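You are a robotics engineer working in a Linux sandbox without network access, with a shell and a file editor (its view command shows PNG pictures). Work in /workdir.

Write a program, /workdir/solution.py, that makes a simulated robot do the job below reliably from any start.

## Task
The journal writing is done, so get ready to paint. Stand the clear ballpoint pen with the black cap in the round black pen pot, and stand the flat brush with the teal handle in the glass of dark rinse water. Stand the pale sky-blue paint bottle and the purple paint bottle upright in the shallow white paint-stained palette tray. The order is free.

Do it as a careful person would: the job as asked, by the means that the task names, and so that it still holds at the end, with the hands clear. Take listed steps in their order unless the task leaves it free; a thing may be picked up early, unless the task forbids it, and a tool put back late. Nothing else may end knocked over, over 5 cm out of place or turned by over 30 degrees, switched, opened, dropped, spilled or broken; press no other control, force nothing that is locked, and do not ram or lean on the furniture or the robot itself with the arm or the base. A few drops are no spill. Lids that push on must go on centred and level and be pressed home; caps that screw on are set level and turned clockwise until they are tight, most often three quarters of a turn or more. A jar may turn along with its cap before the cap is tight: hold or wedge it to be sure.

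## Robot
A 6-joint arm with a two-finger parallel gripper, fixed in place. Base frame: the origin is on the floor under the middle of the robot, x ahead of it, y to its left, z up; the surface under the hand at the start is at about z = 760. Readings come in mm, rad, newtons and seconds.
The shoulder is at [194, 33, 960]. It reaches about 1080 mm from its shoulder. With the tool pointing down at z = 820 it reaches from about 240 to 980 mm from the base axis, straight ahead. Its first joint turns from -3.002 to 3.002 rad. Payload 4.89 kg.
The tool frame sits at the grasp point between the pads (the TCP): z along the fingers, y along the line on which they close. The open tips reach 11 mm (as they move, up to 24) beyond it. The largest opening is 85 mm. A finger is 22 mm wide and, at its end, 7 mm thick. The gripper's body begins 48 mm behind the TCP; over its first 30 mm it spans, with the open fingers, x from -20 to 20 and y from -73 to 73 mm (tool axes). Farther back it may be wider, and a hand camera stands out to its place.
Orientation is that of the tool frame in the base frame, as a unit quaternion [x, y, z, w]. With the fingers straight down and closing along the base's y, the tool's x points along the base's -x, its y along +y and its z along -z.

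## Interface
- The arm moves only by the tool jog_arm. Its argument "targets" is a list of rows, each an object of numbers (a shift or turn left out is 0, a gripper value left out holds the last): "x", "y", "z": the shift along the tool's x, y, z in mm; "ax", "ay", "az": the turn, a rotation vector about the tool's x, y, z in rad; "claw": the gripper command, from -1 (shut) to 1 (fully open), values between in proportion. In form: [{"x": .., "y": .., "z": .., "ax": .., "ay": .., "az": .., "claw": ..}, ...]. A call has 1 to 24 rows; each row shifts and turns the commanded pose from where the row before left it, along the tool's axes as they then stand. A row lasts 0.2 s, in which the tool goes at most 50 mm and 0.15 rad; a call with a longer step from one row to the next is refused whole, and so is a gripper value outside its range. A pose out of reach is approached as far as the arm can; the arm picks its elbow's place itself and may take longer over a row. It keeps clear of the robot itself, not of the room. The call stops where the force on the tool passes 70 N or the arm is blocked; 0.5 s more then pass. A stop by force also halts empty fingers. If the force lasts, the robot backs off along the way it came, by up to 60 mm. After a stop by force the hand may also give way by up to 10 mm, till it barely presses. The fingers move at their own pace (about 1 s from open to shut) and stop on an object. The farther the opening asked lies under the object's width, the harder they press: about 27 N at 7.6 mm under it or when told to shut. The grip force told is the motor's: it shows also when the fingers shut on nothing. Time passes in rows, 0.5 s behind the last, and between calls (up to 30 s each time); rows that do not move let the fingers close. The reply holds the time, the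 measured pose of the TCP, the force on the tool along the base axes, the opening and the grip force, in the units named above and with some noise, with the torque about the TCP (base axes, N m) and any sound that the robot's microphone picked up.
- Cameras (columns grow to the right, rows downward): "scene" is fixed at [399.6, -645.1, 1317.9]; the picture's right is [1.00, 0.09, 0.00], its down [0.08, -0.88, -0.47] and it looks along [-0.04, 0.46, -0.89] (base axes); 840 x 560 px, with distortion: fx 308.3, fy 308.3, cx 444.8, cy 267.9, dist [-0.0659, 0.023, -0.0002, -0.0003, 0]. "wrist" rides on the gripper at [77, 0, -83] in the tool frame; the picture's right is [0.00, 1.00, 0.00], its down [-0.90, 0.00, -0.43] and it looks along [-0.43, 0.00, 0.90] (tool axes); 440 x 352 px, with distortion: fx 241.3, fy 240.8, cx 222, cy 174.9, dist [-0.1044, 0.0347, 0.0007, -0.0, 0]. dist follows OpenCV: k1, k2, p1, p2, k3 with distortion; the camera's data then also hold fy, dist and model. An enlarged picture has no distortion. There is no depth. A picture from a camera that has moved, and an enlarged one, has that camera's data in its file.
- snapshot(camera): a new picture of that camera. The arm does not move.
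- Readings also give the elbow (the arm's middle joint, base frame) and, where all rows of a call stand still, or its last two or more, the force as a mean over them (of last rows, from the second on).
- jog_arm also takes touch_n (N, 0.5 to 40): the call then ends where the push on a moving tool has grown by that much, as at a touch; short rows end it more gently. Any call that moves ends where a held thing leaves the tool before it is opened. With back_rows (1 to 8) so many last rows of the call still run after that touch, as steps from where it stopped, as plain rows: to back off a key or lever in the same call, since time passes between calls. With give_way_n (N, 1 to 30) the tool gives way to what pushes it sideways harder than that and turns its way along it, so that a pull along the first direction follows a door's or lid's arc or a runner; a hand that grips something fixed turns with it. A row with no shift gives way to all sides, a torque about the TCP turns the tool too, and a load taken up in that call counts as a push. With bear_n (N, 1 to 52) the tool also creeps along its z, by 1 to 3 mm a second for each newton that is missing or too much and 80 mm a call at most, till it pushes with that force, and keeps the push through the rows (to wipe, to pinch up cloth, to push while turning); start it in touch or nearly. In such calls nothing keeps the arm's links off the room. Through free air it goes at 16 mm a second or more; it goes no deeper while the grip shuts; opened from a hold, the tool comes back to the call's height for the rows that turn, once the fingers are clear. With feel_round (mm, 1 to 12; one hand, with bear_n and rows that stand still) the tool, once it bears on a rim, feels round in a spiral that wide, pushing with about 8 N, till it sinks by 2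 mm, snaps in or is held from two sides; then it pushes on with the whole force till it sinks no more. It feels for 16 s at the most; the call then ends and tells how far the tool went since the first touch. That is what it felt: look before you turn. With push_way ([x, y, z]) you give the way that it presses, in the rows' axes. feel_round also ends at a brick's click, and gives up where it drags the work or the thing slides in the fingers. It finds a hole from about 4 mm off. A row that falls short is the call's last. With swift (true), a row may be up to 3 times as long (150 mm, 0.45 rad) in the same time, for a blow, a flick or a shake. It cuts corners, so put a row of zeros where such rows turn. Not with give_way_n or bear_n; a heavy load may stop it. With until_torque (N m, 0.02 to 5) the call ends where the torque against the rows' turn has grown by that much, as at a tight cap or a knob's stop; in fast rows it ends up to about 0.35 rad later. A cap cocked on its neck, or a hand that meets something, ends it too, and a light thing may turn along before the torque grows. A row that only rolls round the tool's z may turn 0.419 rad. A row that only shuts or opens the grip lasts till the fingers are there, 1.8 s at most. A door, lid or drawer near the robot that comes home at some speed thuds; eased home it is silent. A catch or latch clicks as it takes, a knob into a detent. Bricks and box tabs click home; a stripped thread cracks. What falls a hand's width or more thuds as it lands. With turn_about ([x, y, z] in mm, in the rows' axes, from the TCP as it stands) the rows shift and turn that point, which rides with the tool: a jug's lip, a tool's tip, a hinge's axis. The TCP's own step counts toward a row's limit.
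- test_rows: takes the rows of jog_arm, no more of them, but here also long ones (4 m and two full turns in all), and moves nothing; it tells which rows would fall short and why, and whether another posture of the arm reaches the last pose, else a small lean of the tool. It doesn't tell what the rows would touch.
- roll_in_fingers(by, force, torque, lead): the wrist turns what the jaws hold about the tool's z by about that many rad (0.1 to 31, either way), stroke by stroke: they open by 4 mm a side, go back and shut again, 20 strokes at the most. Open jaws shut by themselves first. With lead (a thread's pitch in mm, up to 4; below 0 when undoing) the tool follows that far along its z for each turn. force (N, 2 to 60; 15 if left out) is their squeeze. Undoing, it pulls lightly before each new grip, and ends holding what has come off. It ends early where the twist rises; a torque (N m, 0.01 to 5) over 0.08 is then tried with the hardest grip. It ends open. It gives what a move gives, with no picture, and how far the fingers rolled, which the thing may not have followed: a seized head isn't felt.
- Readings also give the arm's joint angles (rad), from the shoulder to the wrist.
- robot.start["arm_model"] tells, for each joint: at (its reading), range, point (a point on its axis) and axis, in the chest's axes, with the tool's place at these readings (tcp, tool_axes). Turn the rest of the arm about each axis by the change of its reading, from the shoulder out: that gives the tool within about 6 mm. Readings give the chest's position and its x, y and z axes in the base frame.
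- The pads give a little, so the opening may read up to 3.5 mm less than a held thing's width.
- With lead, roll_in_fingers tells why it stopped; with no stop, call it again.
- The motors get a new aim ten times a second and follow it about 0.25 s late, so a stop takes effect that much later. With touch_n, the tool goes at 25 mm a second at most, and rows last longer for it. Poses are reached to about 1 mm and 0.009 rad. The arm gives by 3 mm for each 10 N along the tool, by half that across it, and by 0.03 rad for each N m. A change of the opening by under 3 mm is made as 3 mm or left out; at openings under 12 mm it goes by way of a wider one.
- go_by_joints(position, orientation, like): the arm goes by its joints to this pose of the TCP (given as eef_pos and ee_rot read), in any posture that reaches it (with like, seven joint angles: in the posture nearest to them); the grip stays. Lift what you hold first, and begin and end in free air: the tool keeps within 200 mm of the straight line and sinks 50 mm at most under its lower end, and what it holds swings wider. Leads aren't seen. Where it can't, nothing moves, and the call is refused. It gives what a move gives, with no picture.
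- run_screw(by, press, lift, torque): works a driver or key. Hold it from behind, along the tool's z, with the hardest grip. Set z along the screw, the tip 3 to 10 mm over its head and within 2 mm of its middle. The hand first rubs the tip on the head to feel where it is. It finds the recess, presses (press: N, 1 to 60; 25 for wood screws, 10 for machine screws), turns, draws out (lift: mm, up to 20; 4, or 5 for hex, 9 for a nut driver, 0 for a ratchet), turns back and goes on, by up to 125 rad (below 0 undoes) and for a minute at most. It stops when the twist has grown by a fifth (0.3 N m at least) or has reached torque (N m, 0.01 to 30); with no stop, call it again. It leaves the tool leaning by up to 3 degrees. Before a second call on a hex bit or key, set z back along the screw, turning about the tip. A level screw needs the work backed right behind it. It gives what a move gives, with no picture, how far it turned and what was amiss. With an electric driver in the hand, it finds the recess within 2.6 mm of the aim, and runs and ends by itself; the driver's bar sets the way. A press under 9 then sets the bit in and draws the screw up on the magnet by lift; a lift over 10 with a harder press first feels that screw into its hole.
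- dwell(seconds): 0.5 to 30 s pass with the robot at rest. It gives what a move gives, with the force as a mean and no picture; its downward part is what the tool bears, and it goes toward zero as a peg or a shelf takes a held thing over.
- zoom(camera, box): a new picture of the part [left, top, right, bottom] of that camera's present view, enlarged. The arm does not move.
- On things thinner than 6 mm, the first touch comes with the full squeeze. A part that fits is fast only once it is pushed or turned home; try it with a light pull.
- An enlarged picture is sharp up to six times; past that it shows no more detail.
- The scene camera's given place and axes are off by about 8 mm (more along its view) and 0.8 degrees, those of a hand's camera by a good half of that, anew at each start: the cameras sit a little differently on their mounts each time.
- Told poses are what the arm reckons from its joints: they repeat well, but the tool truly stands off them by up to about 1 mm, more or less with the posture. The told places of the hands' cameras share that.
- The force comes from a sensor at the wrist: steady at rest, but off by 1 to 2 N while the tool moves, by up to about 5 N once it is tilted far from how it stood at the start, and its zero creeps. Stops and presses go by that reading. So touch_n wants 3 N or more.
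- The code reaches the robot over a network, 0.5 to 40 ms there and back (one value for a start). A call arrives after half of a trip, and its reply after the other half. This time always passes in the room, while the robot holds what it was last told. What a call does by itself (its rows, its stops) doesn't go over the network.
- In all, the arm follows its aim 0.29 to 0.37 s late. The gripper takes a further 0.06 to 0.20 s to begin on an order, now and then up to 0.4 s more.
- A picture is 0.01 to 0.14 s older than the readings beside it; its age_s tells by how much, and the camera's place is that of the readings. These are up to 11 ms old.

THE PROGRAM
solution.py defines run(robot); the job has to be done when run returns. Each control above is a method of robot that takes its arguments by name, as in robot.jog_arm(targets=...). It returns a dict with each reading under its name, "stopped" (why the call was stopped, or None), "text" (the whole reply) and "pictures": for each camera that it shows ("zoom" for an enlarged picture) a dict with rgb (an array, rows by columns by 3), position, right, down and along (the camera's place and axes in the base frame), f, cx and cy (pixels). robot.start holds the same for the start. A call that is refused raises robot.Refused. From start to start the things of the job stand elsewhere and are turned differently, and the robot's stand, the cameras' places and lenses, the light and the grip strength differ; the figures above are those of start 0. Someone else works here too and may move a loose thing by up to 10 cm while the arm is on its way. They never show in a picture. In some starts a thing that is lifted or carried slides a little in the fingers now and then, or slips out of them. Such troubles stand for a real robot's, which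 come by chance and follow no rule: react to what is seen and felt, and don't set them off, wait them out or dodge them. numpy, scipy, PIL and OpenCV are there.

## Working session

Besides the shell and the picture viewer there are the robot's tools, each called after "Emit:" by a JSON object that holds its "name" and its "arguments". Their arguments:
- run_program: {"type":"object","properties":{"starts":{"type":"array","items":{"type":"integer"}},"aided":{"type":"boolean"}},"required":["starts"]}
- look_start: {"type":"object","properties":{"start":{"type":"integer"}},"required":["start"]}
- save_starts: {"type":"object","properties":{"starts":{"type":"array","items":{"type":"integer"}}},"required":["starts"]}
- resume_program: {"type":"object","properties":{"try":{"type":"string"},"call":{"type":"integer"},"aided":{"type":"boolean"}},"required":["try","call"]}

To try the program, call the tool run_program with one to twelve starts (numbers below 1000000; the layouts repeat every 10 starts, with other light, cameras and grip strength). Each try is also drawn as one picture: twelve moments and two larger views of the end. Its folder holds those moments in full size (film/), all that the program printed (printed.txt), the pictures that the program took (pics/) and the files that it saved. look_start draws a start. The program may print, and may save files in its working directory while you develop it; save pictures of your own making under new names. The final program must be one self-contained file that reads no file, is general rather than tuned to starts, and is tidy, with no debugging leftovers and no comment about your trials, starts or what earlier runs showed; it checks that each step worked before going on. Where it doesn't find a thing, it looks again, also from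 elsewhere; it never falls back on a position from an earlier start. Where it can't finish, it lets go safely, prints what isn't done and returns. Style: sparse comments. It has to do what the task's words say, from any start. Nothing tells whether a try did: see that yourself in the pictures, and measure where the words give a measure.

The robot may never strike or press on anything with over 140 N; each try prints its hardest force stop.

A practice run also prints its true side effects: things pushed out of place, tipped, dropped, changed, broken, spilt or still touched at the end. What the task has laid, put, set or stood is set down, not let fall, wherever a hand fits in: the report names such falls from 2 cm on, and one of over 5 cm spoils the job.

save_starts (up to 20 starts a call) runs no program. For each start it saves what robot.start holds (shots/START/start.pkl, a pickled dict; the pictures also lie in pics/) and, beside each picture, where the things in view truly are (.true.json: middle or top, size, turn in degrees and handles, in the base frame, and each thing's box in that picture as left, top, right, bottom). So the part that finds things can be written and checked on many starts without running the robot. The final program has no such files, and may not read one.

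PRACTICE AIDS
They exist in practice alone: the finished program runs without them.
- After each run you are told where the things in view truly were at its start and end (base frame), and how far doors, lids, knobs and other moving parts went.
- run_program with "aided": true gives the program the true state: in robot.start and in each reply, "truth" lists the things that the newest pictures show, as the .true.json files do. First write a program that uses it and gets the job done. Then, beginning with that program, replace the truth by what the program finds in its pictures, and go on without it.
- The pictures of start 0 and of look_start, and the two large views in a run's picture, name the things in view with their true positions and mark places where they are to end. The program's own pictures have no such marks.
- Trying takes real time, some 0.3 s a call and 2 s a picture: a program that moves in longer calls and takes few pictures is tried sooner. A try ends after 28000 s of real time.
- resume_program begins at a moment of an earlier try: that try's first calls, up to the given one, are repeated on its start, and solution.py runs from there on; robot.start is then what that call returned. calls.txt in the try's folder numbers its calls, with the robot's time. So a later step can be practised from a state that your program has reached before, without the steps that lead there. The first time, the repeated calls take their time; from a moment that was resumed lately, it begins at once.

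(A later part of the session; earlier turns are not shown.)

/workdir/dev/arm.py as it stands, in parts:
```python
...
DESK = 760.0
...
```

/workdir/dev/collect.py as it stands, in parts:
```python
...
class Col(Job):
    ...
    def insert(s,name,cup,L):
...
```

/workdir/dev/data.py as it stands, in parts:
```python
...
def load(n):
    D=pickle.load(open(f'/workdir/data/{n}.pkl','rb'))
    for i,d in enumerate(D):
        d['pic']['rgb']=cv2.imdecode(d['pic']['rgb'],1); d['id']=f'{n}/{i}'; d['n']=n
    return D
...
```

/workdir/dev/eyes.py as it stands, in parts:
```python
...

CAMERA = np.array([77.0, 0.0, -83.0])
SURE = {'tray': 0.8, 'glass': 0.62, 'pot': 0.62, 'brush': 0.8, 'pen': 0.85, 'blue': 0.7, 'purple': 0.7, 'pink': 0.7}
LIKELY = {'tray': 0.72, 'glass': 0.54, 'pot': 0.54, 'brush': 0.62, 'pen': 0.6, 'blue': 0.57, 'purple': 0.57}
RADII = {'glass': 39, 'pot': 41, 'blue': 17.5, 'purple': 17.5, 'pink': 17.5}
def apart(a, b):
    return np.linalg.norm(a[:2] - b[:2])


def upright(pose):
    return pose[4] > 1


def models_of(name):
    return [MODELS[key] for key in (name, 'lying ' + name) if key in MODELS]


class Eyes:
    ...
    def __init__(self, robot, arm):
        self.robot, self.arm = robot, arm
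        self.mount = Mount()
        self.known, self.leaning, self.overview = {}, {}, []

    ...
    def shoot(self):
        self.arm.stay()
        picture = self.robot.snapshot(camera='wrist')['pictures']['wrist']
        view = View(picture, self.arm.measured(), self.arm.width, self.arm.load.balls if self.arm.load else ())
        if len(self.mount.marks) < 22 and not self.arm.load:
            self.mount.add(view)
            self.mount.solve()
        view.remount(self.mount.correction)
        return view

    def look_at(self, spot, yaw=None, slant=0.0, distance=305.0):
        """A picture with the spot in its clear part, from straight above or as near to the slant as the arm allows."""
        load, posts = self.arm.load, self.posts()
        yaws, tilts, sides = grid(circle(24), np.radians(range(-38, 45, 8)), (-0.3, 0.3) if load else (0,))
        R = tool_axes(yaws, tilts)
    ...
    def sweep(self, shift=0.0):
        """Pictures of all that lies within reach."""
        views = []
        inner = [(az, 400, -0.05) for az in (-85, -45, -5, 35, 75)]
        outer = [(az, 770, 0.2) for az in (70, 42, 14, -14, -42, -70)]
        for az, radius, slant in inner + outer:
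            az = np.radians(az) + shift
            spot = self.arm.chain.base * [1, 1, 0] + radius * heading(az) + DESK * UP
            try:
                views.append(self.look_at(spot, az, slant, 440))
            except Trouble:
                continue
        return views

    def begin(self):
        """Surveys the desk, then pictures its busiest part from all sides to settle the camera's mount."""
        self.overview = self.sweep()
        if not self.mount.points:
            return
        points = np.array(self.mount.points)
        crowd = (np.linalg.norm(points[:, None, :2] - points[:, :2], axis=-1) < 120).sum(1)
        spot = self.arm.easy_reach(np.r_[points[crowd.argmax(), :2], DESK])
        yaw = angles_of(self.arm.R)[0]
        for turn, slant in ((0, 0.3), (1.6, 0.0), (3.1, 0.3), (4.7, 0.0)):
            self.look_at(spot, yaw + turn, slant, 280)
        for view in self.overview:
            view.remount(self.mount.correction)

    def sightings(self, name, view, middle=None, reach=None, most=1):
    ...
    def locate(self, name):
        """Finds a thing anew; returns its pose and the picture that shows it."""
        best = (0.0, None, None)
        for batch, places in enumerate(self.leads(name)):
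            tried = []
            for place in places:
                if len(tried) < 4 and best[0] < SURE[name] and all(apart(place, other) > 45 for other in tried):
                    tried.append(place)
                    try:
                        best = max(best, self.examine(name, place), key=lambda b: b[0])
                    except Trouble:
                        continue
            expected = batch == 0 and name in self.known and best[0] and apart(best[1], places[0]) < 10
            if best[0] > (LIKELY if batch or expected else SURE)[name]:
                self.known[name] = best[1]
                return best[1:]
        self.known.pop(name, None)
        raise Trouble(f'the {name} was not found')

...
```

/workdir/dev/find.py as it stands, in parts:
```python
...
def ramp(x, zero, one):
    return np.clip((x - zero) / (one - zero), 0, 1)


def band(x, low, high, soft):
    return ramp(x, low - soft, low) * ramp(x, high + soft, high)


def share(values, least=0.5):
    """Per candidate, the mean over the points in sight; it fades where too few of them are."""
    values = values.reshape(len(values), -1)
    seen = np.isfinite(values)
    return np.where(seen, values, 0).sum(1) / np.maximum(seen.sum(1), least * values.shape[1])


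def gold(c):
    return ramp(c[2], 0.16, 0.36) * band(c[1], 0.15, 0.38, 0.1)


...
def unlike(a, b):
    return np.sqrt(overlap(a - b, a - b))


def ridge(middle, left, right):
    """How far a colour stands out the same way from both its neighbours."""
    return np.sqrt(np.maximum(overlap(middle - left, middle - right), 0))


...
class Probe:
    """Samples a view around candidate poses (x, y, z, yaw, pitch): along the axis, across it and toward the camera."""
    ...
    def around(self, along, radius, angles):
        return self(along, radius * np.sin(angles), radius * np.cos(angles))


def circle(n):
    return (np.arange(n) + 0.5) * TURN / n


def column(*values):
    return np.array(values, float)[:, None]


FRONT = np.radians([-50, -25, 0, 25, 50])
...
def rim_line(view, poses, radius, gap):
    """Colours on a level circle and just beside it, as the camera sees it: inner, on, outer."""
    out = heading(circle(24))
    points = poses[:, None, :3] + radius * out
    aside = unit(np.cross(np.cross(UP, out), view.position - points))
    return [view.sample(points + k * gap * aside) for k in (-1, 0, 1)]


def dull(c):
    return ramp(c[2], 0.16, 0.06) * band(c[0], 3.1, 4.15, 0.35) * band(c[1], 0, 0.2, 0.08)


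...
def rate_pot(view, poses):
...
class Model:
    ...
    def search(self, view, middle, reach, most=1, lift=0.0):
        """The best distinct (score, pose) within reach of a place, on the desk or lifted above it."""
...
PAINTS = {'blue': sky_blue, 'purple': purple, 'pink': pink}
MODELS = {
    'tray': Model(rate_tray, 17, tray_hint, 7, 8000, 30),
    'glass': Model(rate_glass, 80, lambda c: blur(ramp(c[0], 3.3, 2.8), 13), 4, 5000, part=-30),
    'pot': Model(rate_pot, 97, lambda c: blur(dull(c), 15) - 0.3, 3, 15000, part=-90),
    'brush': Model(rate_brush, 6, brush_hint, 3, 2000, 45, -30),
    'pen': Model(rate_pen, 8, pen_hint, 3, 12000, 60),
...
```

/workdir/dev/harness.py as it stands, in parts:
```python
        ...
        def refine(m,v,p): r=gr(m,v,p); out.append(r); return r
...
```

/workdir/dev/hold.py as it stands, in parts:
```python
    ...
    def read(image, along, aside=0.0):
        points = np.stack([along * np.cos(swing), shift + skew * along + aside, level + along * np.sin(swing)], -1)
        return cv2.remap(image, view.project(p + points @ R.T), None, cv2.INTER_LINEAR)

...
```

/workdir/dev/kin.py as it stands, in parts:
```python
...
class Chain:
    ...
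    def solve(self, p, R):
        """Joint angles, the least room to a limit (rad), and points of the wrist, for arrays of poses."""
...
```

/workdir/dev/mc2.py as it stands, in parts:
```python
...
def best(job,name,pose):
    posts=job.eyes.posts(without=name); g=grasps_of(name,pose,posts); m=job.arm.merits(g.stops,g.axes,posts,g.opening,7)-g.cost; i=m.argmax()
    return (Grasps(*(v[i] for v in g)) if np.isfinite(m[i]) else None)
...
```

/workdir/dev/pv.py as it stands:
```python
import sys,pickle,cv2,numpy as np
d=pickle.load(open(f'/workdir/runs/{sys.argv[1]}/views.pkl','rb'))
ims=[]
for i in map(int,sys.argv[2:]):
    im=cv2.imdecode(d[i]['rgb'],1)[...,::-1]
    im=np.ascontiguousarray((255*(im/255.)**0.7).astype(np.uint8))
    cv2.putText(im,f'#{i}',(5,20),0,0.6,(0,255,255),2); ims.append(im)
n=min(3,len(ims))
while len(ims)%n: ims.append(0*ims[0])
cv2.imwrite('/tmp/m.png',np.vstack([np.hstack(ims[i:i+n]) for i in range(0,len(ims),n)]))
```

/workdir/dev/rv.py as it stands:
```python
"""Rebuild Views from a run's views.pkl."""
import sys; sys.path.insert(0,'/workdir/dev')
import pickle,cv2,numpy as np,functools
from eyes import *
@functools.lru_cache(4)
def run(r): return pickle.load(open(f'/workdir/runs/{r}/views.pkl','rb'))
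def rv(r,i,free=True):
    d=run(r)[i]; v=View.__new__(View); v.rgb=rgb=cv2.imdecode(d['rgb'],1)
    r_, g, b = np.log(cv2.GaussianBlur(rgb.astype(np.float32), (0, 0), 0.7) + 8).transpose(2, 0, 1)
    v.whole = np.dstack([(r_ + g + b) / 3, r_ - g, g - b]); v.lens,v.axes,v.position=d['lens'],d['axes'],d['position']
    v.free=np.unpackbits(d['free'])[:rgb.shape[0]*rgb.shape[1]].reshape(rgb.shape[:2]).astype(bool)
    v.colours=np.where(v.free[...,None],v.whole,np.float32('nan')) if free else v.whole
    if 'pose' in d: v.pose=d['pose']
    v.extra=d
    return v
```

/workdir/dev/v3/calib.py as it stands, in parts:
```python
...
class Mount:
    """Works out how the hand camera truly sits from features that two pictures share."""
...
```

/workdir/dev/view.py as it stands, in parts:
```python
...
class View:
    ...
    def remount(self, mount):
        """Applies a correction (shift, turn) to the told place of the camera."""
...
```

View /tmp/m.png

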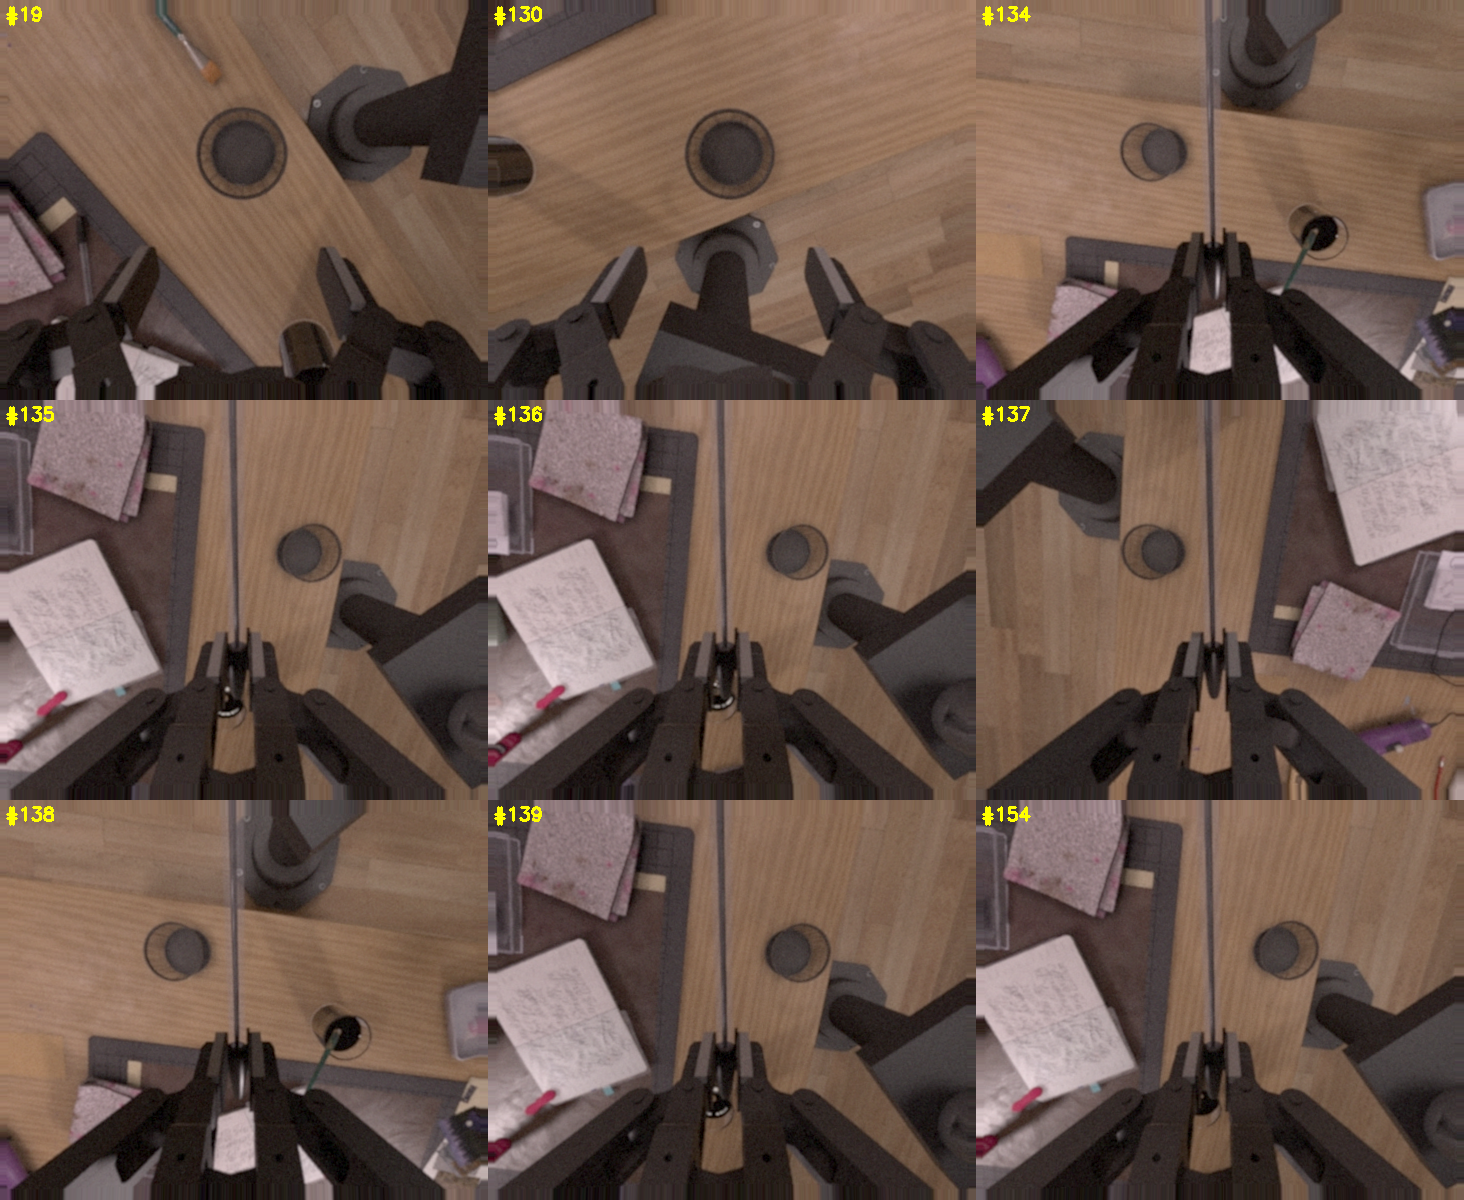

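```bash
cd /workdir/dev; cat > /tmp/a.py <<'E'
import sys; sys.path.insert(0,'/workdir/dev')
from rv import *
np.set_printoptions(precision=2,suppress=True,linewidth=200)
for i in (19,130,134,135,137):
    v=rv('037_start320',i); s,p=MODELS['pot'].refine(v,np.array([161,-467,857,0,np.pi/2])); P=p[None]
    inner,rim,outer=rim_line(v,P,39,4.5)
    at=Probe(v,P); floor=at.around(-90, column(10, 22, 31), circle(8))
    print(i,round(s,2),p[:2],'rim',np.nanmean(rim,(1,2)),'out',np.nanmean(outer,(1,2)),'in',np.nanmean(inner,(1,2)),'floor',np.nanmean(floor,(1,2,3)),'unlike',np.nanmean(unlike(rim,outer)).round(2),'ridge',np.nanmean(ridge(rim,inner,outer)).round(2),'band',np.nanmean(band(rim[1],0,.25,.1)).round(2),'dull',np.nanmean(dull(floor)).round(2))
E
python /tmp/a.py; cat ev3.py | head -40; cat data.py | head -40; ls /workdir/runs | wc -l; ls /workdir/runs/*/views.pkl | wc -l; du -sh /workdir/runs; ls /workdir/shots | wc -l
```

```text
19 0.72 [ 160.7  -467.72] rim [3.7  0.28 0.15] out [4.37 0.33 0.28] in [4.   0.31 0.25] floor [3.63 0.17 0.03] unlike 0.8 ridge 0.58 band 0.73 dull 0.99
130 0.67 [ 161.7  -468.15] rim [3.78 0.28 0.17] out [4.37 0.33 0.28] in [3.98 0.31 0.26] floor [3.56 0.18 0.04] unlike 0.71 ridge 0.49 band 0.71 dull 0.91
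134 0.38 [ 160.65 -467.15] rim [4.   0.26 0.14] out [4.31 0.29 0.2 ] in [4.09 0.25 0.15] floor [3.9  0.17 0.02] unlike 0.48 ridge 0.19 band 0.68 dull 0.99
135 0.35 [ 161.12 -467.19] rim [3.86 0.27 0.15] out [4.19 0.28 0.21] in [3.95 0.24 0.16] floor [3.78 0.15 0.03] unlike 0.51 ridge 0.21 band 0.64 dull 0.97
137 0.35 [ 161.59 -468.77] rim [3.8  0.27 0.16] out [4.12 0.28 0.19] in [3.93 0.25 0.15] floor [3.72 0.15 0.04] unlike 0.49 ridge 0.23 band 0.65 dull 0.98
"""ev3.py names [kinds]: detectors on the scatter runs."""
import sys,glob,os,time; sys.path.insert(0,'/workdir/dev')
from rv import *
from data import show
import multiprocessing as mp
cv2.setNumThreads(1)
RUNS=[os.path.basename(os.path.dirname(f)) for f in sorted(glob.glob('/workdir/runs/02[69]_start*/views.pkl')+glob.glob('/workdir/runs/*/scatter'))]
def visible(v,name,t):
    ext={'pen':(-90,72),'brush':(-98,98),'tray':(-100,100)}.get(name,(-44,52) if name in PAINTS and t[4]<1 else (-1,1))
    return np.isfinite(v.sample((t[:3]+np.linspace(*ext,9)[:,None]*heading(t[3]))[None])[0]).mean()
def one(a):
    r,name,kinds=a; out=[]
    for i,d in enumerate(run(r)):
        kind=d['note'][0]; t=d['truth'].get(name)
        if kind not in kinds or d['load']: continue
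        v=rv(r,i); vis=0 if t is None else visible(v,name,t)
        reach=v.position[2]-DESK; mid=v.position+.5*reach*v.axes[2]
        t0=time.time(); near=vis>.85 and reach<380 and np.linalg.norm(v.project(t[None,:3])[0]-[244,140])<130
        F=sorted([f for m in models_of(name) for f in m.search(v,*((t[:3]+[15,-20,0],170,2) if near else (mid,reach,3)))],key=lambda f:-f[0])
        hit=None; fp=(0,None)
        for s,p in F:
            if t is not None and apart(p,t)<28 and (name not in('pen','brush') and not(name in PAINTS and t[4]<1) or abs(wrap(p[3]-t[3]))<.5) and upright(p)==upright(t):
                if hit is None: u=heading(t[3]); hit=(s,np.array([(p-t)[:3]@u,(p-t)[:3]@np.cross(UP,u),np.degrees(wrap(p[3]-t[3]))]),p)
            elif s>fp[0]: fp=(s,p)
        out.append(dict(r=r,i=i,vis=vis,near=near,hit=hit,fp=fp,t=t,dt=time.time()-t0))
    return out
def crop(r,i,p,L=125):
    v=rv(r,i); A,B=np.meshgrid(np.arange(-L,L,.65),np.arange(-32,32,.65)); u=heading(p[3])
    return cv2.remap(v.rgb,v.project(p[:3]+A[...,None]*u+B[...,None]*np.cross(UP,u)),None,cv2.INTER_CUBIC)
if __name__=='__main__':
    kinds=sys.argv[2].split(',') if len(sys.argv)>2 else ['look','far']; ims=[];L=[]
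    for name in sys.argv[1].split(','):
        with mp.Pool(2) as P: R=sum(P.map(one,[(r,name,kinds) for r in RUNS]),[])
        pickle.dump(R,open(f'/tmp/ev3_{name}.pkl','wb')); sc=lambda r:r['hit'][0] if r['hit'] else 0
        print('==',name,len(R),'views',np.mean([r['dt'] for r in R]).round(2),'s')
        for lab,S in (('near',[r for r in R if r['near']]),('far',[r for r in R if r['vis']>.85 and not r['near']])):
            H=np.abs([r['hit'][1] for r in S if r['hit']])
            if len(H): print(' ',lab,len(S),'scores',np.percentile([sc(r) for r in S],[0,2,5,10,20,50]).round(2),'err',np.percentile(H,[50,95,100],0).T.round(1).tolist())
        print('  false',np.percentile([r['fp'][0] for r in R],[50,90,97,99,100]).round(2))
        seen=set(); n=int(os.environ.get('N',16))
import pickle,glob,cv2,numpy as np,os
def load(n):
    D=pickle.load(open(f'/workdir/data/{n}.pkl','rb'))
    for i,d in enumerate(D):
        d['pic']['rgb']=cv2.imdecode(d['pic']['rgb'],1); d['id']=f'{n}/{i}'; d['n']=n
    return D
def starts(): return sorted(int(os.path.basename(f)[:-4]) for f in glob.glob('/workdir/data/*.pkl'))
def show(ims,labels=None,cols=4,scale=1.0,gamma=0.8,out='/tmp/m.png'):
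    ims=[cv2.resize(i,None,fx=scale,fy=scale,interpolation=cv2.INTER_AREA if scale<1 else cv2.INTER_CUBIC) for i in ims]
    h=max(i.shape[0] for i in ims); w=max(i.shape[1] for i in ims)
    W=np.zeros((h*((len(ims)+cols-1)//cols),w*cols,3),'u1')
    for k,i in enumerate(ims):
        if i.ndim==2: i=np.dstack([i]*3)
        i=np.ascontiguousarray((255*(np.clip(i,0,255)/255.)**gamma).astype('u1')[...,::-1])
        if labels: cv2.putText(i,str(labels[k]),(2,11),0,0.4,(0,255,255),1)
        W[k//cols*h:k//cols*h+i.shape[0],k%cols*w:k%cols*w+i.shape[1]]=i
    cv2.imwrite(out,W)
114
72
4.1G	/workdir/runs
60
```

```bash
cd /workdir/dev; head -32 ../runs/037_start320/log.txt | cut -c1-110; python pv.py 037_start320 0 1 9 10 19 20
```

```text
      t=3.0 p=[101.7, -452.2, 1101.4] a=[-83.0, -14.0, 0.0] w=85.2 g=0.1 F=[1.0, -0.1, -0.4]  
      #0 real 5s [0. 0. 0.]
      t=6.2 p=[376.5, -325.2, 1100.4] a=[-53.0, -14.0, 0.0] w=85.2 g=0.1 F=[0.0, 1.2, 0.6]  
      #1 real 9s [0. 0. 0.]
      t=9.6 p=[511.5, -41.2, 1100.1] a=[-8.0, -14.0, 0.0] w=85.2 g=0.0 F=[0.3, 0.0, 0.7]  
      #2 real 13s [0. 0. 0.]
      t=12.8 p=[430.3, 262.8, 1100.9] a=[37.0, -14.0, 0.0] w=85.2 g=0.2 F=[0.1, 0.2, 1.2]  
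      #3 real 17s [5.3 3.8 0.8]
      t=16.2 p=[184.1, 437.0, 1100.1] a=[67.0, -14.0, 0.0] w=85.2 g=0.1 F=[-0.2, 0.9, -0.7]  
      #4 real 21s [5.3 3.8 0.8]
      t=19.4 p=[305.2, 681.1, 1118.7] a=[68.0, 2.0, 0.0] w=85.2 g=0.1 F=[-0.2, 0.4, -0.1]  
      #5 real 25s [5.3 3.8 0.8]
      t=22.7 p=[596.4, 487.4, 1120.2] a=[38.0, 2.0, 0.0] w=85.2 g=0.1 F=[0.0, 0.1, 0.1]  
      #6 real 28s [5.3 3.8 0.8]
      t=26.0 p=[761.2, 180.5, 1120.4] a=[7.0, 2.0, 0.0] w=85.2 g=0.1 F=[-0.6, 0.9, 0.3]  
      #7 real 32s [3.9 0.3 2.4]
      t=29.7 p=[760.7, -180.6, 1120.0] a=[-7.0, 2.0, 0.0] w=85.2 g=0.0 F=[0.3, 0.0, -0.5]  
      #8 real 37s [  7.6  -4.1 -10.6]
      t=33.1 p=[595.3, -487.2, 1120.3] a=[-38.0, 2.0, 0.0] w=85.2 g=0.0 F=[0.6, 0.3, -0.3]  
      #9 real 41s [  7.9  -3.2 -11.7]
      t=37.5 p=[306.2, -680.0, 1119.4] a=[-68.0, 2.0, 0.0] w=85.2 g=0.0 F=[0.6, 0.6, 0.3]  
      #10 real 46s [  7.1  -3.4 -11.2]
      t=43.6 p=[736.3, -180.3, 960.0] a=[-68.0, 2.0, 0.0] w=85.2 g=0.1 F=[0.0, 0.2, 0.6]  
      #11 real 53s [  6.1  -3.4 -11.1]
      t=47.8 p=[786.6, -159.8, 940.1] a=[22.0, -14.0, 0.0] w=85.2 g=0.1 F=[-0.2, 0.3, 0.7]  
      #12 real 57s [  5.6  -4.2 -11. ]
      t=52.1 p=[736.4, -181.4, 960.2] a=[112.0, 2.0, -0.0] w=85.2 g=0.1 F=[0.1, 1.0, 0.2]  
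      #13 real 62s [  5.1  -4.7 -10.7]
      t=61.6 p=[686.2, -201.2, 940.3] a=[-157.0, -14.0, 0.0] w=85.2 g=0.1 F=[0.5, 0.4, 0.2]  
      #14 real 70s [  5.1  -4.9 -10.6]
      t=66.3 p=[685.3, -293.2, 965.9] a=[-157.0, -14.0, 0.0] w=85.2 g=0.1 F=[0.0, -0.3, -0.6]  
      #15 real 78s [  5.1  -4.9 -10.7]
```

View /tmp/m.png

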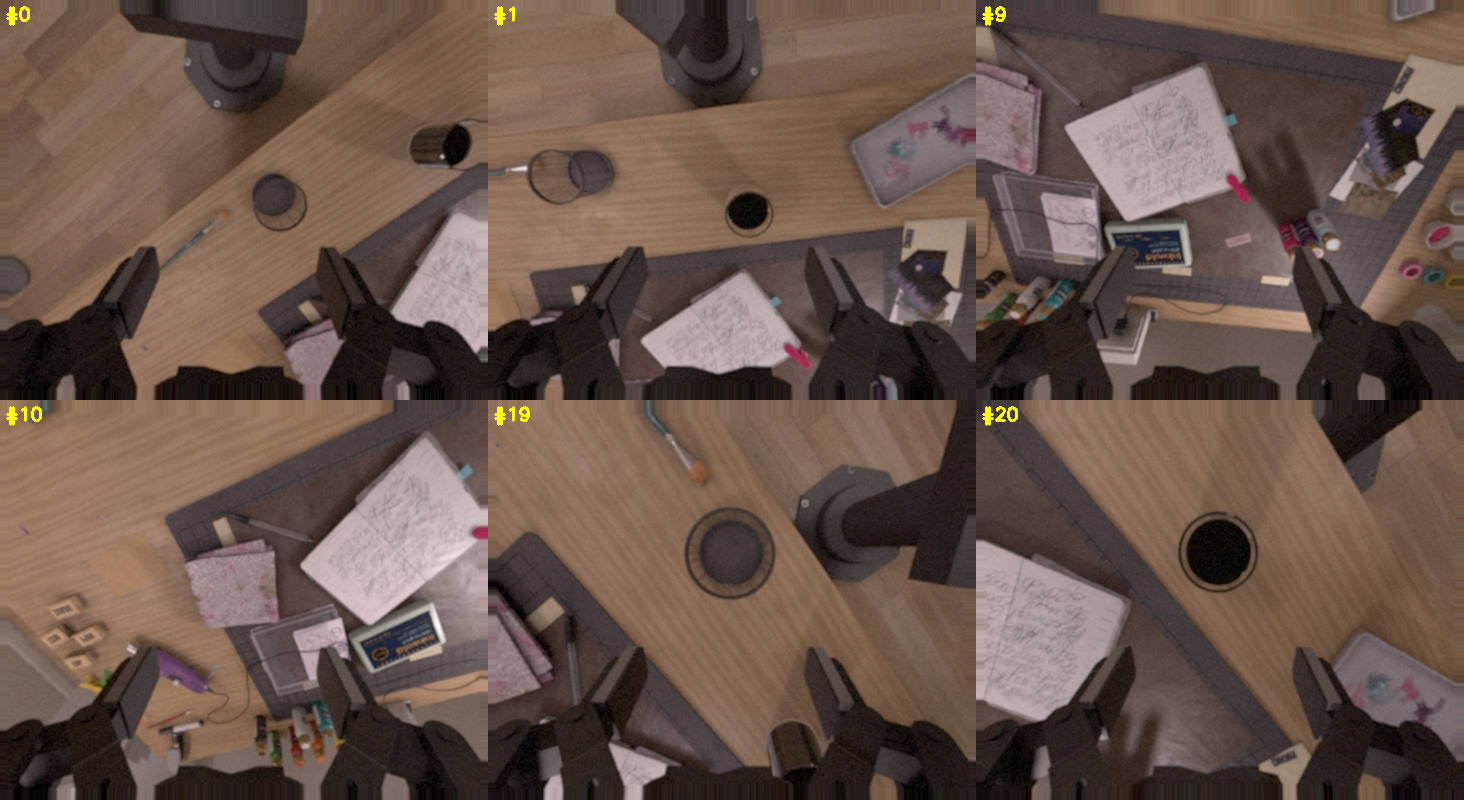

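```bash
cd /workdir/dev; cat > cast.py <<'E'
import sys,glob,os; sys.path.insert(0,'/workdir/dev')
from rv import *
import multiprocessing as mp
cv2.setNumThreads(1)
np.set_printoptions(precision=3,suppress=True,linewidth=200)
def one(r):
    try: D=run(r)
    except Exception as e: return None
    L=open(f'/workdir/runs/{r}/log.txt').read() if os.path.exists(f'/workdir/runs/{r}/log.txt') else ''
    if len(D)<22 or 'model from file' in L or 'told' not in D[0]: return None
    V=[rv(r,i) for i in range(11)]
    px=np.concatenate([v.whole[v.free][::7] for v in V])
    w=px[(px[:,0]>np.percentile(px[:,0],97))]
    # paleness: brightest blue channel
    blue=px[:,0]-px[:,1]/3-2*px[:,2]/3
    w2=px[blue>np.percentile(blue,97)]
    import re
    m=re.search(r'locate \(pot\) -> \(\[([-\d.]+), ([-\d.]+)',L)
    if not m: return None
    p=np.array([float(m[1]),float(m[2]),857,0,np.pi/2]); best=None
    for i in range(15,22):
        v=rv(r,i); s=rate_pot(v,p[None])[0]
        if best is None or s>best[0]: best=(s,v)
    v=best[1]; fl=Probe(v,p[None]).around(-90, column(10, 22, 31), circle(8))
    inner,rim,outer=rim_line(v,p[None],39,4.5)
    return r,np.r_[np.median(w,0),np.median(w2,0),np.median(px,0),np.nanmean(fl,(1,2,3)),np.nanmean(unlike(rim,outer)),best[0]]
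if __name__=='__main__':
    R=sorted(os.path.basename(os.path.dirname(f)) for f in glob.glob('/workdir/runs/*/views.pkl'))
    with mp.Pool(2) as P: O=[o for o in P.map(one,R,1) if o]
    O=list({r.split('start')[1]:(r,x) for r,x in O}.values())
    X=np.array([x for _,x in O]); pickle.dump(O,open('/tmp/cast.pkl','wb'))
    for r,x in sorted(O,key=lambda o:o[1][4]): print(r,x[3:])
    print(len(O),'mean',X.mean(0),'\nstd',X.std(0))
    for k in (1,2):
        for j in (0,3,6): print(k,j,'corr',np.corrcoef(X[:,j+k],X[:,9+k])[0,1].round(2),'resid',(X[:,9+k]-X[:,j+k]).std().round(3),'slope',np.polyfit(X[:,j+k],X[:,9+k],1).round(2))
E
export OMP_NUM_THREADS=1 OPENBLAS_NUM_THREADS=1; time python cast.py
```

```text
030_start301 [ 5.114  0.025 -0.069  4.246  0.195  0.191  3.894  0.052 -0.039  1.088  1.   ]
017_start205 [ 5.072  0.026 -0.082  4.261  0.185  0.164  3.723  0.043 -0.047  0.92   1.   ]
022_start236 [ 5.108  0.028 -0.061  4.285  0.187  0.181  3.749  0.047 -0.019  0.991  1.   ]
035_start310 [ 4.995  0.033 -0.054  4.136  0.21   0.21   3.4    0.077 -0.003  0.87   1.   ]
020_start214 [ 5.07   0.035 -0.073  4.236  0.208  0.179  3.78   0.077 -0.042  0.953  1.   ]
025_start241 [ 5.178  0.039 -0.055  4.287  0.213  0.206  3.814  0.077 -0.023  1.064  1.   ]
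021_start221 [ 5.1    0.041 -0.052  4.233  0.213  0.209  3.782  0.073 -0.013  1.075  1.   ]
030_start300 [ 5.092  0.046 -0.069  4.21   0.221  0.193  3.523  0.095 -0.029  0.888  0.999]
017_start200 [ 5.136  0.047 -0.053  4.304  0.22   0.201  3.603  0.093 -0.007  0.857  0.998]
037_start325 [ 5.116  0.05  -0.049  4.299  0.221  0.198  3.826  0.079 -0.011  0.788  1.   ]
017_start207 [ 5.142  0.055 -0.055  4.328  0.21   0.181  3.804  0.077 -0.018  1.014  1.   ]
031_start233 [ 5.11   0.055 -0.051  4.279  0.217  0.191  3.658  0.084 -0.008  0.771  0.939]
021_start226 [ 5.098  0.055 -0.049  4.275  0.215  0.198  3.688  0.08  -0.018  1.042  1.   ]
037_start329 [ 5.024  0.055 -0.048  4.212  0.212  0.193  3.685  0.078 -0.009  0.946  1.   ]
025_start247 [ 5.144  0.058 -0.073  4.355  0.214  0.166  3.839  0.082 -0.037  0.938  1.   ]
025_start245 [ 5.115  0.059 -0.06   4.345  0.223  0.186  3.891  0.077 -0.017  0.754  1.   ]
032_start305 [ 5.119  0.059 -0.035  4.362  0.226  0.213  3.818  0.087  0.003  0.847  1.   ]
034_start315 [ 5.096  0.059 -0.06   4.307  0.221  0.187  3.709  0.08  -0.025  0.996  1.   ]
021_start225 [ 5.083  0.06  -0.049  4.278  0.224  0.2    3.725  0.08  -0.012  0.964  1.   ]
025_start242 [ 5.054  0.061 -0.04   4.228  0.223  0.211  3.649  0.084  0.01   1.022  1.   ]
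032_start308 [ 5.142  0.061 -0.064  4.302  0.221  0.18   3.77   0.083 -0.029  0.98   1.   ]
021_start222 [ 5.002  0.064 -0.034  4.239  0.239  0.217  3.619  0.098  0.004  0.916  1.   ]
037_start327 [ 5.103  0.066 -0.041  4.281  0.224  0.201  3.796  0.09  -0.006  0.924  1.   ]
020_start210 [ 5.106  0.067 -0.055  4.215  0.235  0.203  3.59   0.105 -0.004  1.028  0.999]
031_start304 [ 5.01   0.068 -0.058  4.15   0.242  0.203  3.588  0.114 -0.02   1.102  0.996]
037_start326 [ 5.033  0.071 -0.047  4.233  0.235  0.202  3.698  0.097 -0.01   1.007  1.   ]
037_start328 [ 5.17   0.071 -0.06   4.287  0.229  0.182  3.757  0.097 -0.023  0.922  1.   ]
037_start324 [ 5.036  0.073 -0.029  4.173  0.245  0.229  3.549  0.119  0.016  0.981  0.999]
036_start314 [ 5.011  0.074 -0.038  4.182  0.245  0.222  3.616  0.12   0.005  1.045  0.998]
025_start248 [ 5.118  0.077 -0.053  4.212  0.239  0.19   3.727  0.108 -0.016  0.862  1.   ]
030_start239 [ 5.08   0.078 -0.027  4.272  0.235  0.216  3.87   0.1    0.008  0.925  1.   ]
037_start323 [ 5.11   0.078 -0.062  4.246  0.236  0.181  3.527  0.096 -0.01   0.877  0.973]
032_start307 [ 5.05   0.081 -0.027  4.244  0.244  0.219  3.621  0.113  0.013  0.955  1.   ]
034_start319 [ 5.305  0.081 -0.032  4.499  0.237  0.207  3.945  0.104  0.003  0.957  1.   ]
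021_start223 [ 5.061  0.081 -0.044  4.194  0.25   0.202  3.54   0.119 -0.     0.86   0.965]
032_start309 [ 5.157  0.083 -0.035  4.341  0.237  0.203  3.813  0.106  0.004  0.984  1.   ]
032_start306 [ 5.058  0.083 -0.043  4.246  0.251  0.206  3.707  0.115 -0.001  0.93   1.   ]
020_start211 [ 4.949  0.085 -0.023  4.103  0.257  0.241  3.584  0.127  0.014  1.088  0.977]
020_start203 [ 5.059  0.085 -0.038  4.231  0.245  0.211  3.597  0.112  0.007  0.825  0.941]
021_start220 [ 5.067  0.085 -0.033  4.252  0.258  0.22   3.643  0.129  0.014  1.015  1.   ]
031_start302 [ 5.065  0.086 -0.038  4.284  0.251  0.214  3.766  0.121 -0.006  0.86   1.   ]
022_start230 [ 5.008  0.091 -0.013  4.154  0.269  0.252  3.37   0.15   0.042  0.982  0.994]
037_start321 [ 5.105  0.094 -0.035  4.268  0.27   0.217  3.716  0.141  0.003  0.824  0.921]
037_start322 [ 5.1    0.099 -0.038  4.293  0.266  0.215  3.809  0.126  0.     0.893  1.   ]
017_start202 [ 5.065  0.103 -0.032  4.241  0.266  0.218  3.835  0.127  0.01   0.928  1.   ]
037_start320 [ 5.077  0.129 -0.015  4.216  0.304  0.247  3.631  0.171  0.027  0.798  0.724]
032_start246 [ 5.027  0.131 -0.022  4.223  0.296  0.229  3.648  0.163  0.024  0.889  0.941]
47 mean [ 5.087  0.069 -0.046  5.086  0.068 -0.046  4.256  0.234  0.204  3.7    0.099 -0.006  0.939  0.986] 
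std [0.058 0.023 0.016 0.058 0.023 0.016 0.066 0.024 0.019 0.124 0.027 0.018 0.087 0.043]
1 0 corr 0.93 resid 0.01 slope [1.09 0.02]
1 3 corr 0.93 resid 0.01 slope [1.08 0.03]
1 6 corr 0.98 resid 0.006 slope [ 1.09 -0.16]
2 0 corr 0.95 resid 0.006 slope [1.12 0.04]
2 3 corr 0.95 resid 0.006 slope [1.11 0.05]
2 6 corr 0.9 resid 0.008 slope [ 0.87 -0.18]
real	0m11.803s
user	0m17.770s
sys	0m3.684s
```

```bash
cd /workdir/dev; cat > wb.py <<'E'
"""wb.py [names]: re-rates all examined views, without and with white balance."""
import sys,glob,os,re; sys.path.insert(0,'/workdir/dev')
from rv import *
import multiprocessing as mp
cv2.setNumThreads(1)
np.set_printoptions(precision=2,suppress=True,linewidth=200)
def cast_of(r):
    px=np.concatenate([v.whole[v.free][::7] for v in (rv(r,i) for i in range(11))])
    return ((np.median(px[px[:,0]>np.percentile(px[:,0],97)],0)-[0,0.065,-0.047])*[0,1,1]).astype('f4')
def bal(v,c):
    v.whole=v.whole-c; v.colours=v.colours-c; return v
def items(r):
    L=open(f'/workdir/runs/{r}/log.txt').read().split('\n'); n=None; out=[]; since=[]
    for l in L:
        m=re.match(r'\s+#(\d+) ',l)
        if m: since.append(int(m[1]))
        m=re.match(r'\s+examine \((\w+) \[(.*?)\]\) -> \(([\d.]+) (\[.*?\]|None)',l)
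        if m:
            p=None
            if m[4]!='None' and float(m[3])>.6: p=np.array(eval(m[4]))
            elif r=='037_start320' and m[1]=='pot' and apart(np.array(eval(m[2])),np.array([161,-467]))<10: p=np.array([161,-467,857,0,90.])
            if p is not None: p[3:]=np.radians(p[3:]); out.append((m[1],since[-1],p))
    return out[:70]
def one(a):
    r,names=a; c=cast_of(r); out=[]
    for name,i,p in items(r):
        if name not in names or i>=len(run(r)): continue
        m=models_of(name)[name in PAINTS and not upright(p)]
        v=rv(r,i); s0=m.refine(v,p)[0]; s1=m.refine(bal(v,c),p)[0]
        out.append((r,i,name,bool(v.extra['load']),s0,s1,p))
    return out
RUNS=[r for r,_ in pickle.load(open('/tmp/cast.pkl','rb'))]
if __name__=='__main__':
    names=sys.argv[1].split(',') if len(sys.argv)>1 else list(LIKELY)
    with mp.Pool(2) as P: O=sum(P.map(one,[(r,names) for r in RUNS],1),[])
    pickle.dump(O,open('/tmp/wb.pkl','wb'))
    for n in names:
        for ld in (False,True):
            S=np.array([o[4:6] for o in O if o[2]==n and o[3]==ld])
            if len(S): print(n,'load' if ld else 'free',len(S),*np.percentile(S,[0,1,3,10,50],0).T,[(o[0],o[1]) for o in sorted((o for o in O if o[2]==n and o[3]==ld),key=lambda o:o[5])[:3]])
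E
export OMP_NUM_THREADS=1 OPENBLAS_NUM_THREADS=1; time python wb.py
```

```text
tray free 308 [0.75 0.82 0.89 0.93 0.99] [0.89 0.92 0.92 0.94 0.99] [('030_start239', 45), ('025_start242', 42), ('030_start301', 53)]
tray load 108 [0.64 0.81 0.83 0.87 0.96] [0.83 0.85 0.85 0.88 0.96] [('032_start305', 29), ('037_start327', 31), ('037_start328', 31)]
glass free 184 [0.76 0.82 0.84 0.85 1.  ] [0.76 0.82 0.84 0.85 1.  ] [('022_start236', 55), ('037_start325', 57), ('032_start246', 77)]
glass load 62 [0.87 0.88 0.89 0.91 0.97] [0.87 0.88 0.89 0.91 0.97] [('037_start326', 43), ('037_start325', 39), ('032_start306', 39)]
pot free 186 [0.65 0.67 0.73 0.85 0.97] [0.82 0.84 0.86 0.93 0.99] [('021_start223', 64), ('031_start233', 66), ('031_start233', 74)]
pot load 75 [0.31 0.32 0.32 0.37 0.74] [0.64 0.65 0.66 0.67 0.74] [('037_start320', 701), ('037_start320', 397), ('037_start320', 606)]
brush free 81 [0.73 0.79 0.86 0.88 0.97] [0.86 0.86 0.87 0.89 0.97] [('037_start320', 118), ('037_start320', 122), ('017_start200', 29)]
pen free 70 [0.5  0.78 0.92 0.94 0.98] [0.42 0.76 0.93 0.95 0.99] [('037_start320', 211), ('034_start319', 45), ('037_start320', 340)]
blue free 225 [0.76 0.81 0.86 0.93 0.99] [0.82 0.89 0.91 0.94 1.  ] [('025_start248', 25), ('025_start248', 26), ('031_start302', 68)]
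purple free 225 [0.72 0.74 0.87 0.96 1.  ] [0.7  0.77 0.83 0.97 1.  ] [('025_start241', 34), ('025_start241', 35), ('036_start314', 36)]
real	0m49.993s
user	1m34.623s
sys	0m1.880s
```

```bash
cd /workdir/dev; python - <<'E'
import re
s=open('eyes.py').read()
s=s.replace("""CAMERA = np.array([77.0, 0.0, -83.0])
""","""CAMERA = np.array([77.0, 0.0, -83.0])
PAPER_HUE = np.array([0.065, -0.047])
""")
s=s.replace("""        self.mount = Mount()
""","""        self.mount, self.cast = Mount(), np.zeros(2)
""")
s=s.replace("""            self.mount.solve()
        view.remount(self.mount.correction)
        return view
""","""            self.mount.solve()
        return self.correct(view)

    def correct(self, view):
        view.whole[..., 1:] -= self.cast
        view.remount(self.mount.correction)
        return view
""")
s=s.replace("""        outer = [(az, 770, 0.2) for az in (70, 42, 14, -14, -42, -70)]
        for az, radius, slant in inner + outer:""","""        outer = [(az, 770, 0.2) for az in (70, 42, 14, -14, -42, -70)]
        for az, radius, slant in inner + outer + [(-100, 680, 0.1)]:""")
s=s.replace('''        """Surveys the desk, then pictures its busiest part from all sides to settle the camera's mount."""
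        self.overview = self.sweep()
        if not self.mount.points:
            return
''','''        """Surveys the desk, settles the camera's mount on its busiest part, and takes the palest parts for white paper."""
        views = self.sweep()
''')
s=s.replace('''        for view in self.overview:
            view.remount(self.mount.correction)
''','''        pixels = np.concatenate([view.whole[view.free][::7] for view in views])
        self.cast = np.median(pixels[pixels[:, 0] > np.percentile(pixels[:, 0], 97), 1:], 0) - PAPER_HUE
        self.overview = [self.correct(view) for view in views]
''')
s=s.replace("""        points = np.array(self.mount.points)
""","""        points = np.array(self.mount.points or [self.arm.p])
""")
s=s.replace("""            expected = batch == 0 and name in self.known and best[0] and apart(best[1], places[0]) < 10
            if best[0] > (LIKELY if batch or expected else SURE)[name]:
""","""            unmoved = name in self.known and best[0] and apart(best[1], self.known[name]) < 8
            if unmoved or best[0] > (LIKELY if batch else SURE)[name]:
""")
open('eyes.py','w').write(s)
E
cat > ov.py <<'E'
"""ov.py names: rank of the true thing among the survey's candidates."""
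from wb import *
def one(a):
    r,name=a; c=cast_of(r); L=open(f'/workdir/runs/{r}/log.txt').read()
    m=re.search(r'locate \(%s\) -> \((\[.*?\])'%name,L)
    if not m: return None
    t=np.array(eval(m[1])); F=[]
    for i in range(11):
        v=bal(rv(r,i),c*WB); reach=v.position[2]-DESK
        F+=[f for m in models_of(name) for f in m.search(v,v.position+.5*reach*v.axes[2],reach,2)]
    true=max([s for s,p in F if apart(p,t)<60] or [0]); false=sorted([s for s,p in F if apart(p,t)>=60 and s>true])
    return r,true,max([s for s,p in F if apart(p,t)>=60] or [0]),len(false)
WB=float(os.environ.get('WB',1))
if __name__=='__main__':
    for name in sys.argv[1].split(','):
        with mp.Pool(2) as P: O=[o for o in P.map(one,[(r,name) for r in RUNS],1) if o]
        X=np.array([o[1:] for o in O])
        print(name,len(X),'true',np.percentile(X[:,0],[0,5,10,25,50]),'false',np.percentile(X[:,1],[50,90,100]),'outranked',[(o[0][-3:],round(o[1],2),o[3]) for o in O if o[3]])
E
export OMP_NUM_THREADS=1 OPENBLAS_NUM_THREADS=1; time WB=0 python ov.py pot,brush; time python ov.py pot,brush,glass,blue,purple
```

```text
pot 47 true [0.38 0.67 0.68 0.73 0.79] false [0.44 0.54 0.6 ] outranked [('320', 0.38, 3)]
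brush 47 true [0.27 0.77 0.78 0.83 0.89] false [0.49 0.56 0.62] outranked [('320', 0.27, 3)]
pot 47 true [0.61 0.7  0.71 0.76 0.8 ] false [0.44 0.54 0.6 ] outranked []
brush 47 true [0.59 0.77 0.79 0.85 0.91] false [0.49 0.55 0.63] outranked [('320', 0.59, 1)]
glass 47 true [0.65 0.73 0.77 0.82 0.91] false [0.47 0.53 0.56] outranked []
blue 43 true [0.54 0.6  0.61 0.67 0.71] false [0.33 0.39 0.4 ] outranked []
purple 43 true [0.5  0.52 0.56 0.63 0.68] false [0.44 0.53 0.56] outranked []
real	2m5.586s
user	4m0.324s
sys	0m3.733s

real	3m54.144s
user	7m31.064s
sys	0m7.584s
```

```bash
cd /workdir/dev; cat > /tmp/a.py <<'E'
import sys; sys.path.insert(0,'/workdir/dev')
from wb import *
O=pickle.load(open('/tmp/wb.pkl','rb'))
P=sorted([o for o in O if o[2]=='purple'],key=lambda o:o[5])[:9]
for r,i,n,ld,s0,s1,p in P:
    v=bal(rv(r,i),cast_of(r)); 
    if upright(p): print(r,i,'upright',s1); continue
    p=MODELS['lying purple'].refine(v,p)[1]
    at=Probe(v,p[None]); paint=purple
    cap = share(gold(at.around(column(38, 45, 52), 13.5, FRONT)))
    shoulder = share(paint(at.around(column(31, 27, 23), column(14.5, 16.5, 17.5), FRONT)))
    foot = share(paint(at.around(column(-38.5, -42), 17.5, FRONT)))
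    along, sides = column(-35, -20, -5, 10, 22), np.array([-1, 1])
    outside = at(along, 22 * sides)
    outline = share(ramp(unlike(at(along, 14 * sides), outside), 0.1, 0.5) * (1 - paint(outside)))
    print(r,i,round(s1,2),p[:2],cap,shoulder,foot,outline)
for gapf in (None,48,40):
    def rp(view,poses):
        at = Probe(view, poses)
        gap=4.5 if gapf is None else (view.position[2]-857)/gapf
        inner, rim, outer = rim_line(view, poses, 39, gap)
        line = ramp(unlike(rim, outer), 0.08, 0.5) * (0.4 + 0.6 * ramp(ridge(rim, inner, outer), 0.05, 0.3))
        line = share(line * ramp(rim[0], 4.6, 4.2) * band(rim[1], 0, 0.25, 0.1), 0.7)
        floor = at.around(-90, column(10, 22, 31), circle(8))
        even = ramp(np.abs(floor[0] - share(floor[0], 0.1)[:, None, None]), 0.6, 0.25)
        return line * np.sqrt(share(dull(floor) * even))
    MODELS['pot'].rate=rp; S=[]; C={}
    for r,i,n,ld,s0,s1,p in O:
        if n=='pot' and ld:
            if r not in C: C[r]=cast_of(r)
            s,q=MODELS['pot'].refine(bal(rv(r,i),C[r]),p); S.append((s,apart(p,q)))
    print(gapf,np.percentile(S,[0,5,25,50,100],0).T)
E
export OMP_NUM_THREADS=1 OPENBLAS_NUM_THREADS=1; python /tmp/a.py; python pv.py 036_start314 36 37 38
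```

```text
025_start241 34 0.7 [ 490.44 -198.82] [1.] [0.8] [0.4] [1.]
025_start241 35 0.71 [ 489.89 -198.51] [1.] [0.8] [0.4] [1.]
036_start314 36 0.76 [ 466.29 -193.91] [0.97] [0.79] [0.51] [1.]
036_start314 41 0.78 [ 461.18 -191.28] [0.97] [0.79] [0.62] [1.]
036_start314 44 0.79 [ 460.93 -191.87] [1.] [0.85] [0.58] [1.]
036_start314 37 0.79 [ 466.56 -192.74] [1.] [0.97] [0.5] [1.]
030_start301 46 0.8 [522.64 -53.47] [1.] [0.78] [0.83] [0.87]
030_start301 45 0.83 [522.46 -53.25] [0.98] [0.84] [0.84] [0.89]
025_start245 34 0.85 [582.9  287.14] [0.99] [0.86] [0.76] [1.]
None [[0.64 0.66 0.69 0.74 0.86]
 [0.01 0.02 0.04 0.12 2.17]]
48 [[0.63 0.66 0.69 0.73 0.86]
 [0.01 0.06 0.35 0.66 4.01]]
40 [[0.64 0.67 0.7  0.73 0.86]
 [0.09 0.17 0.58 1.43 4.64]]
```

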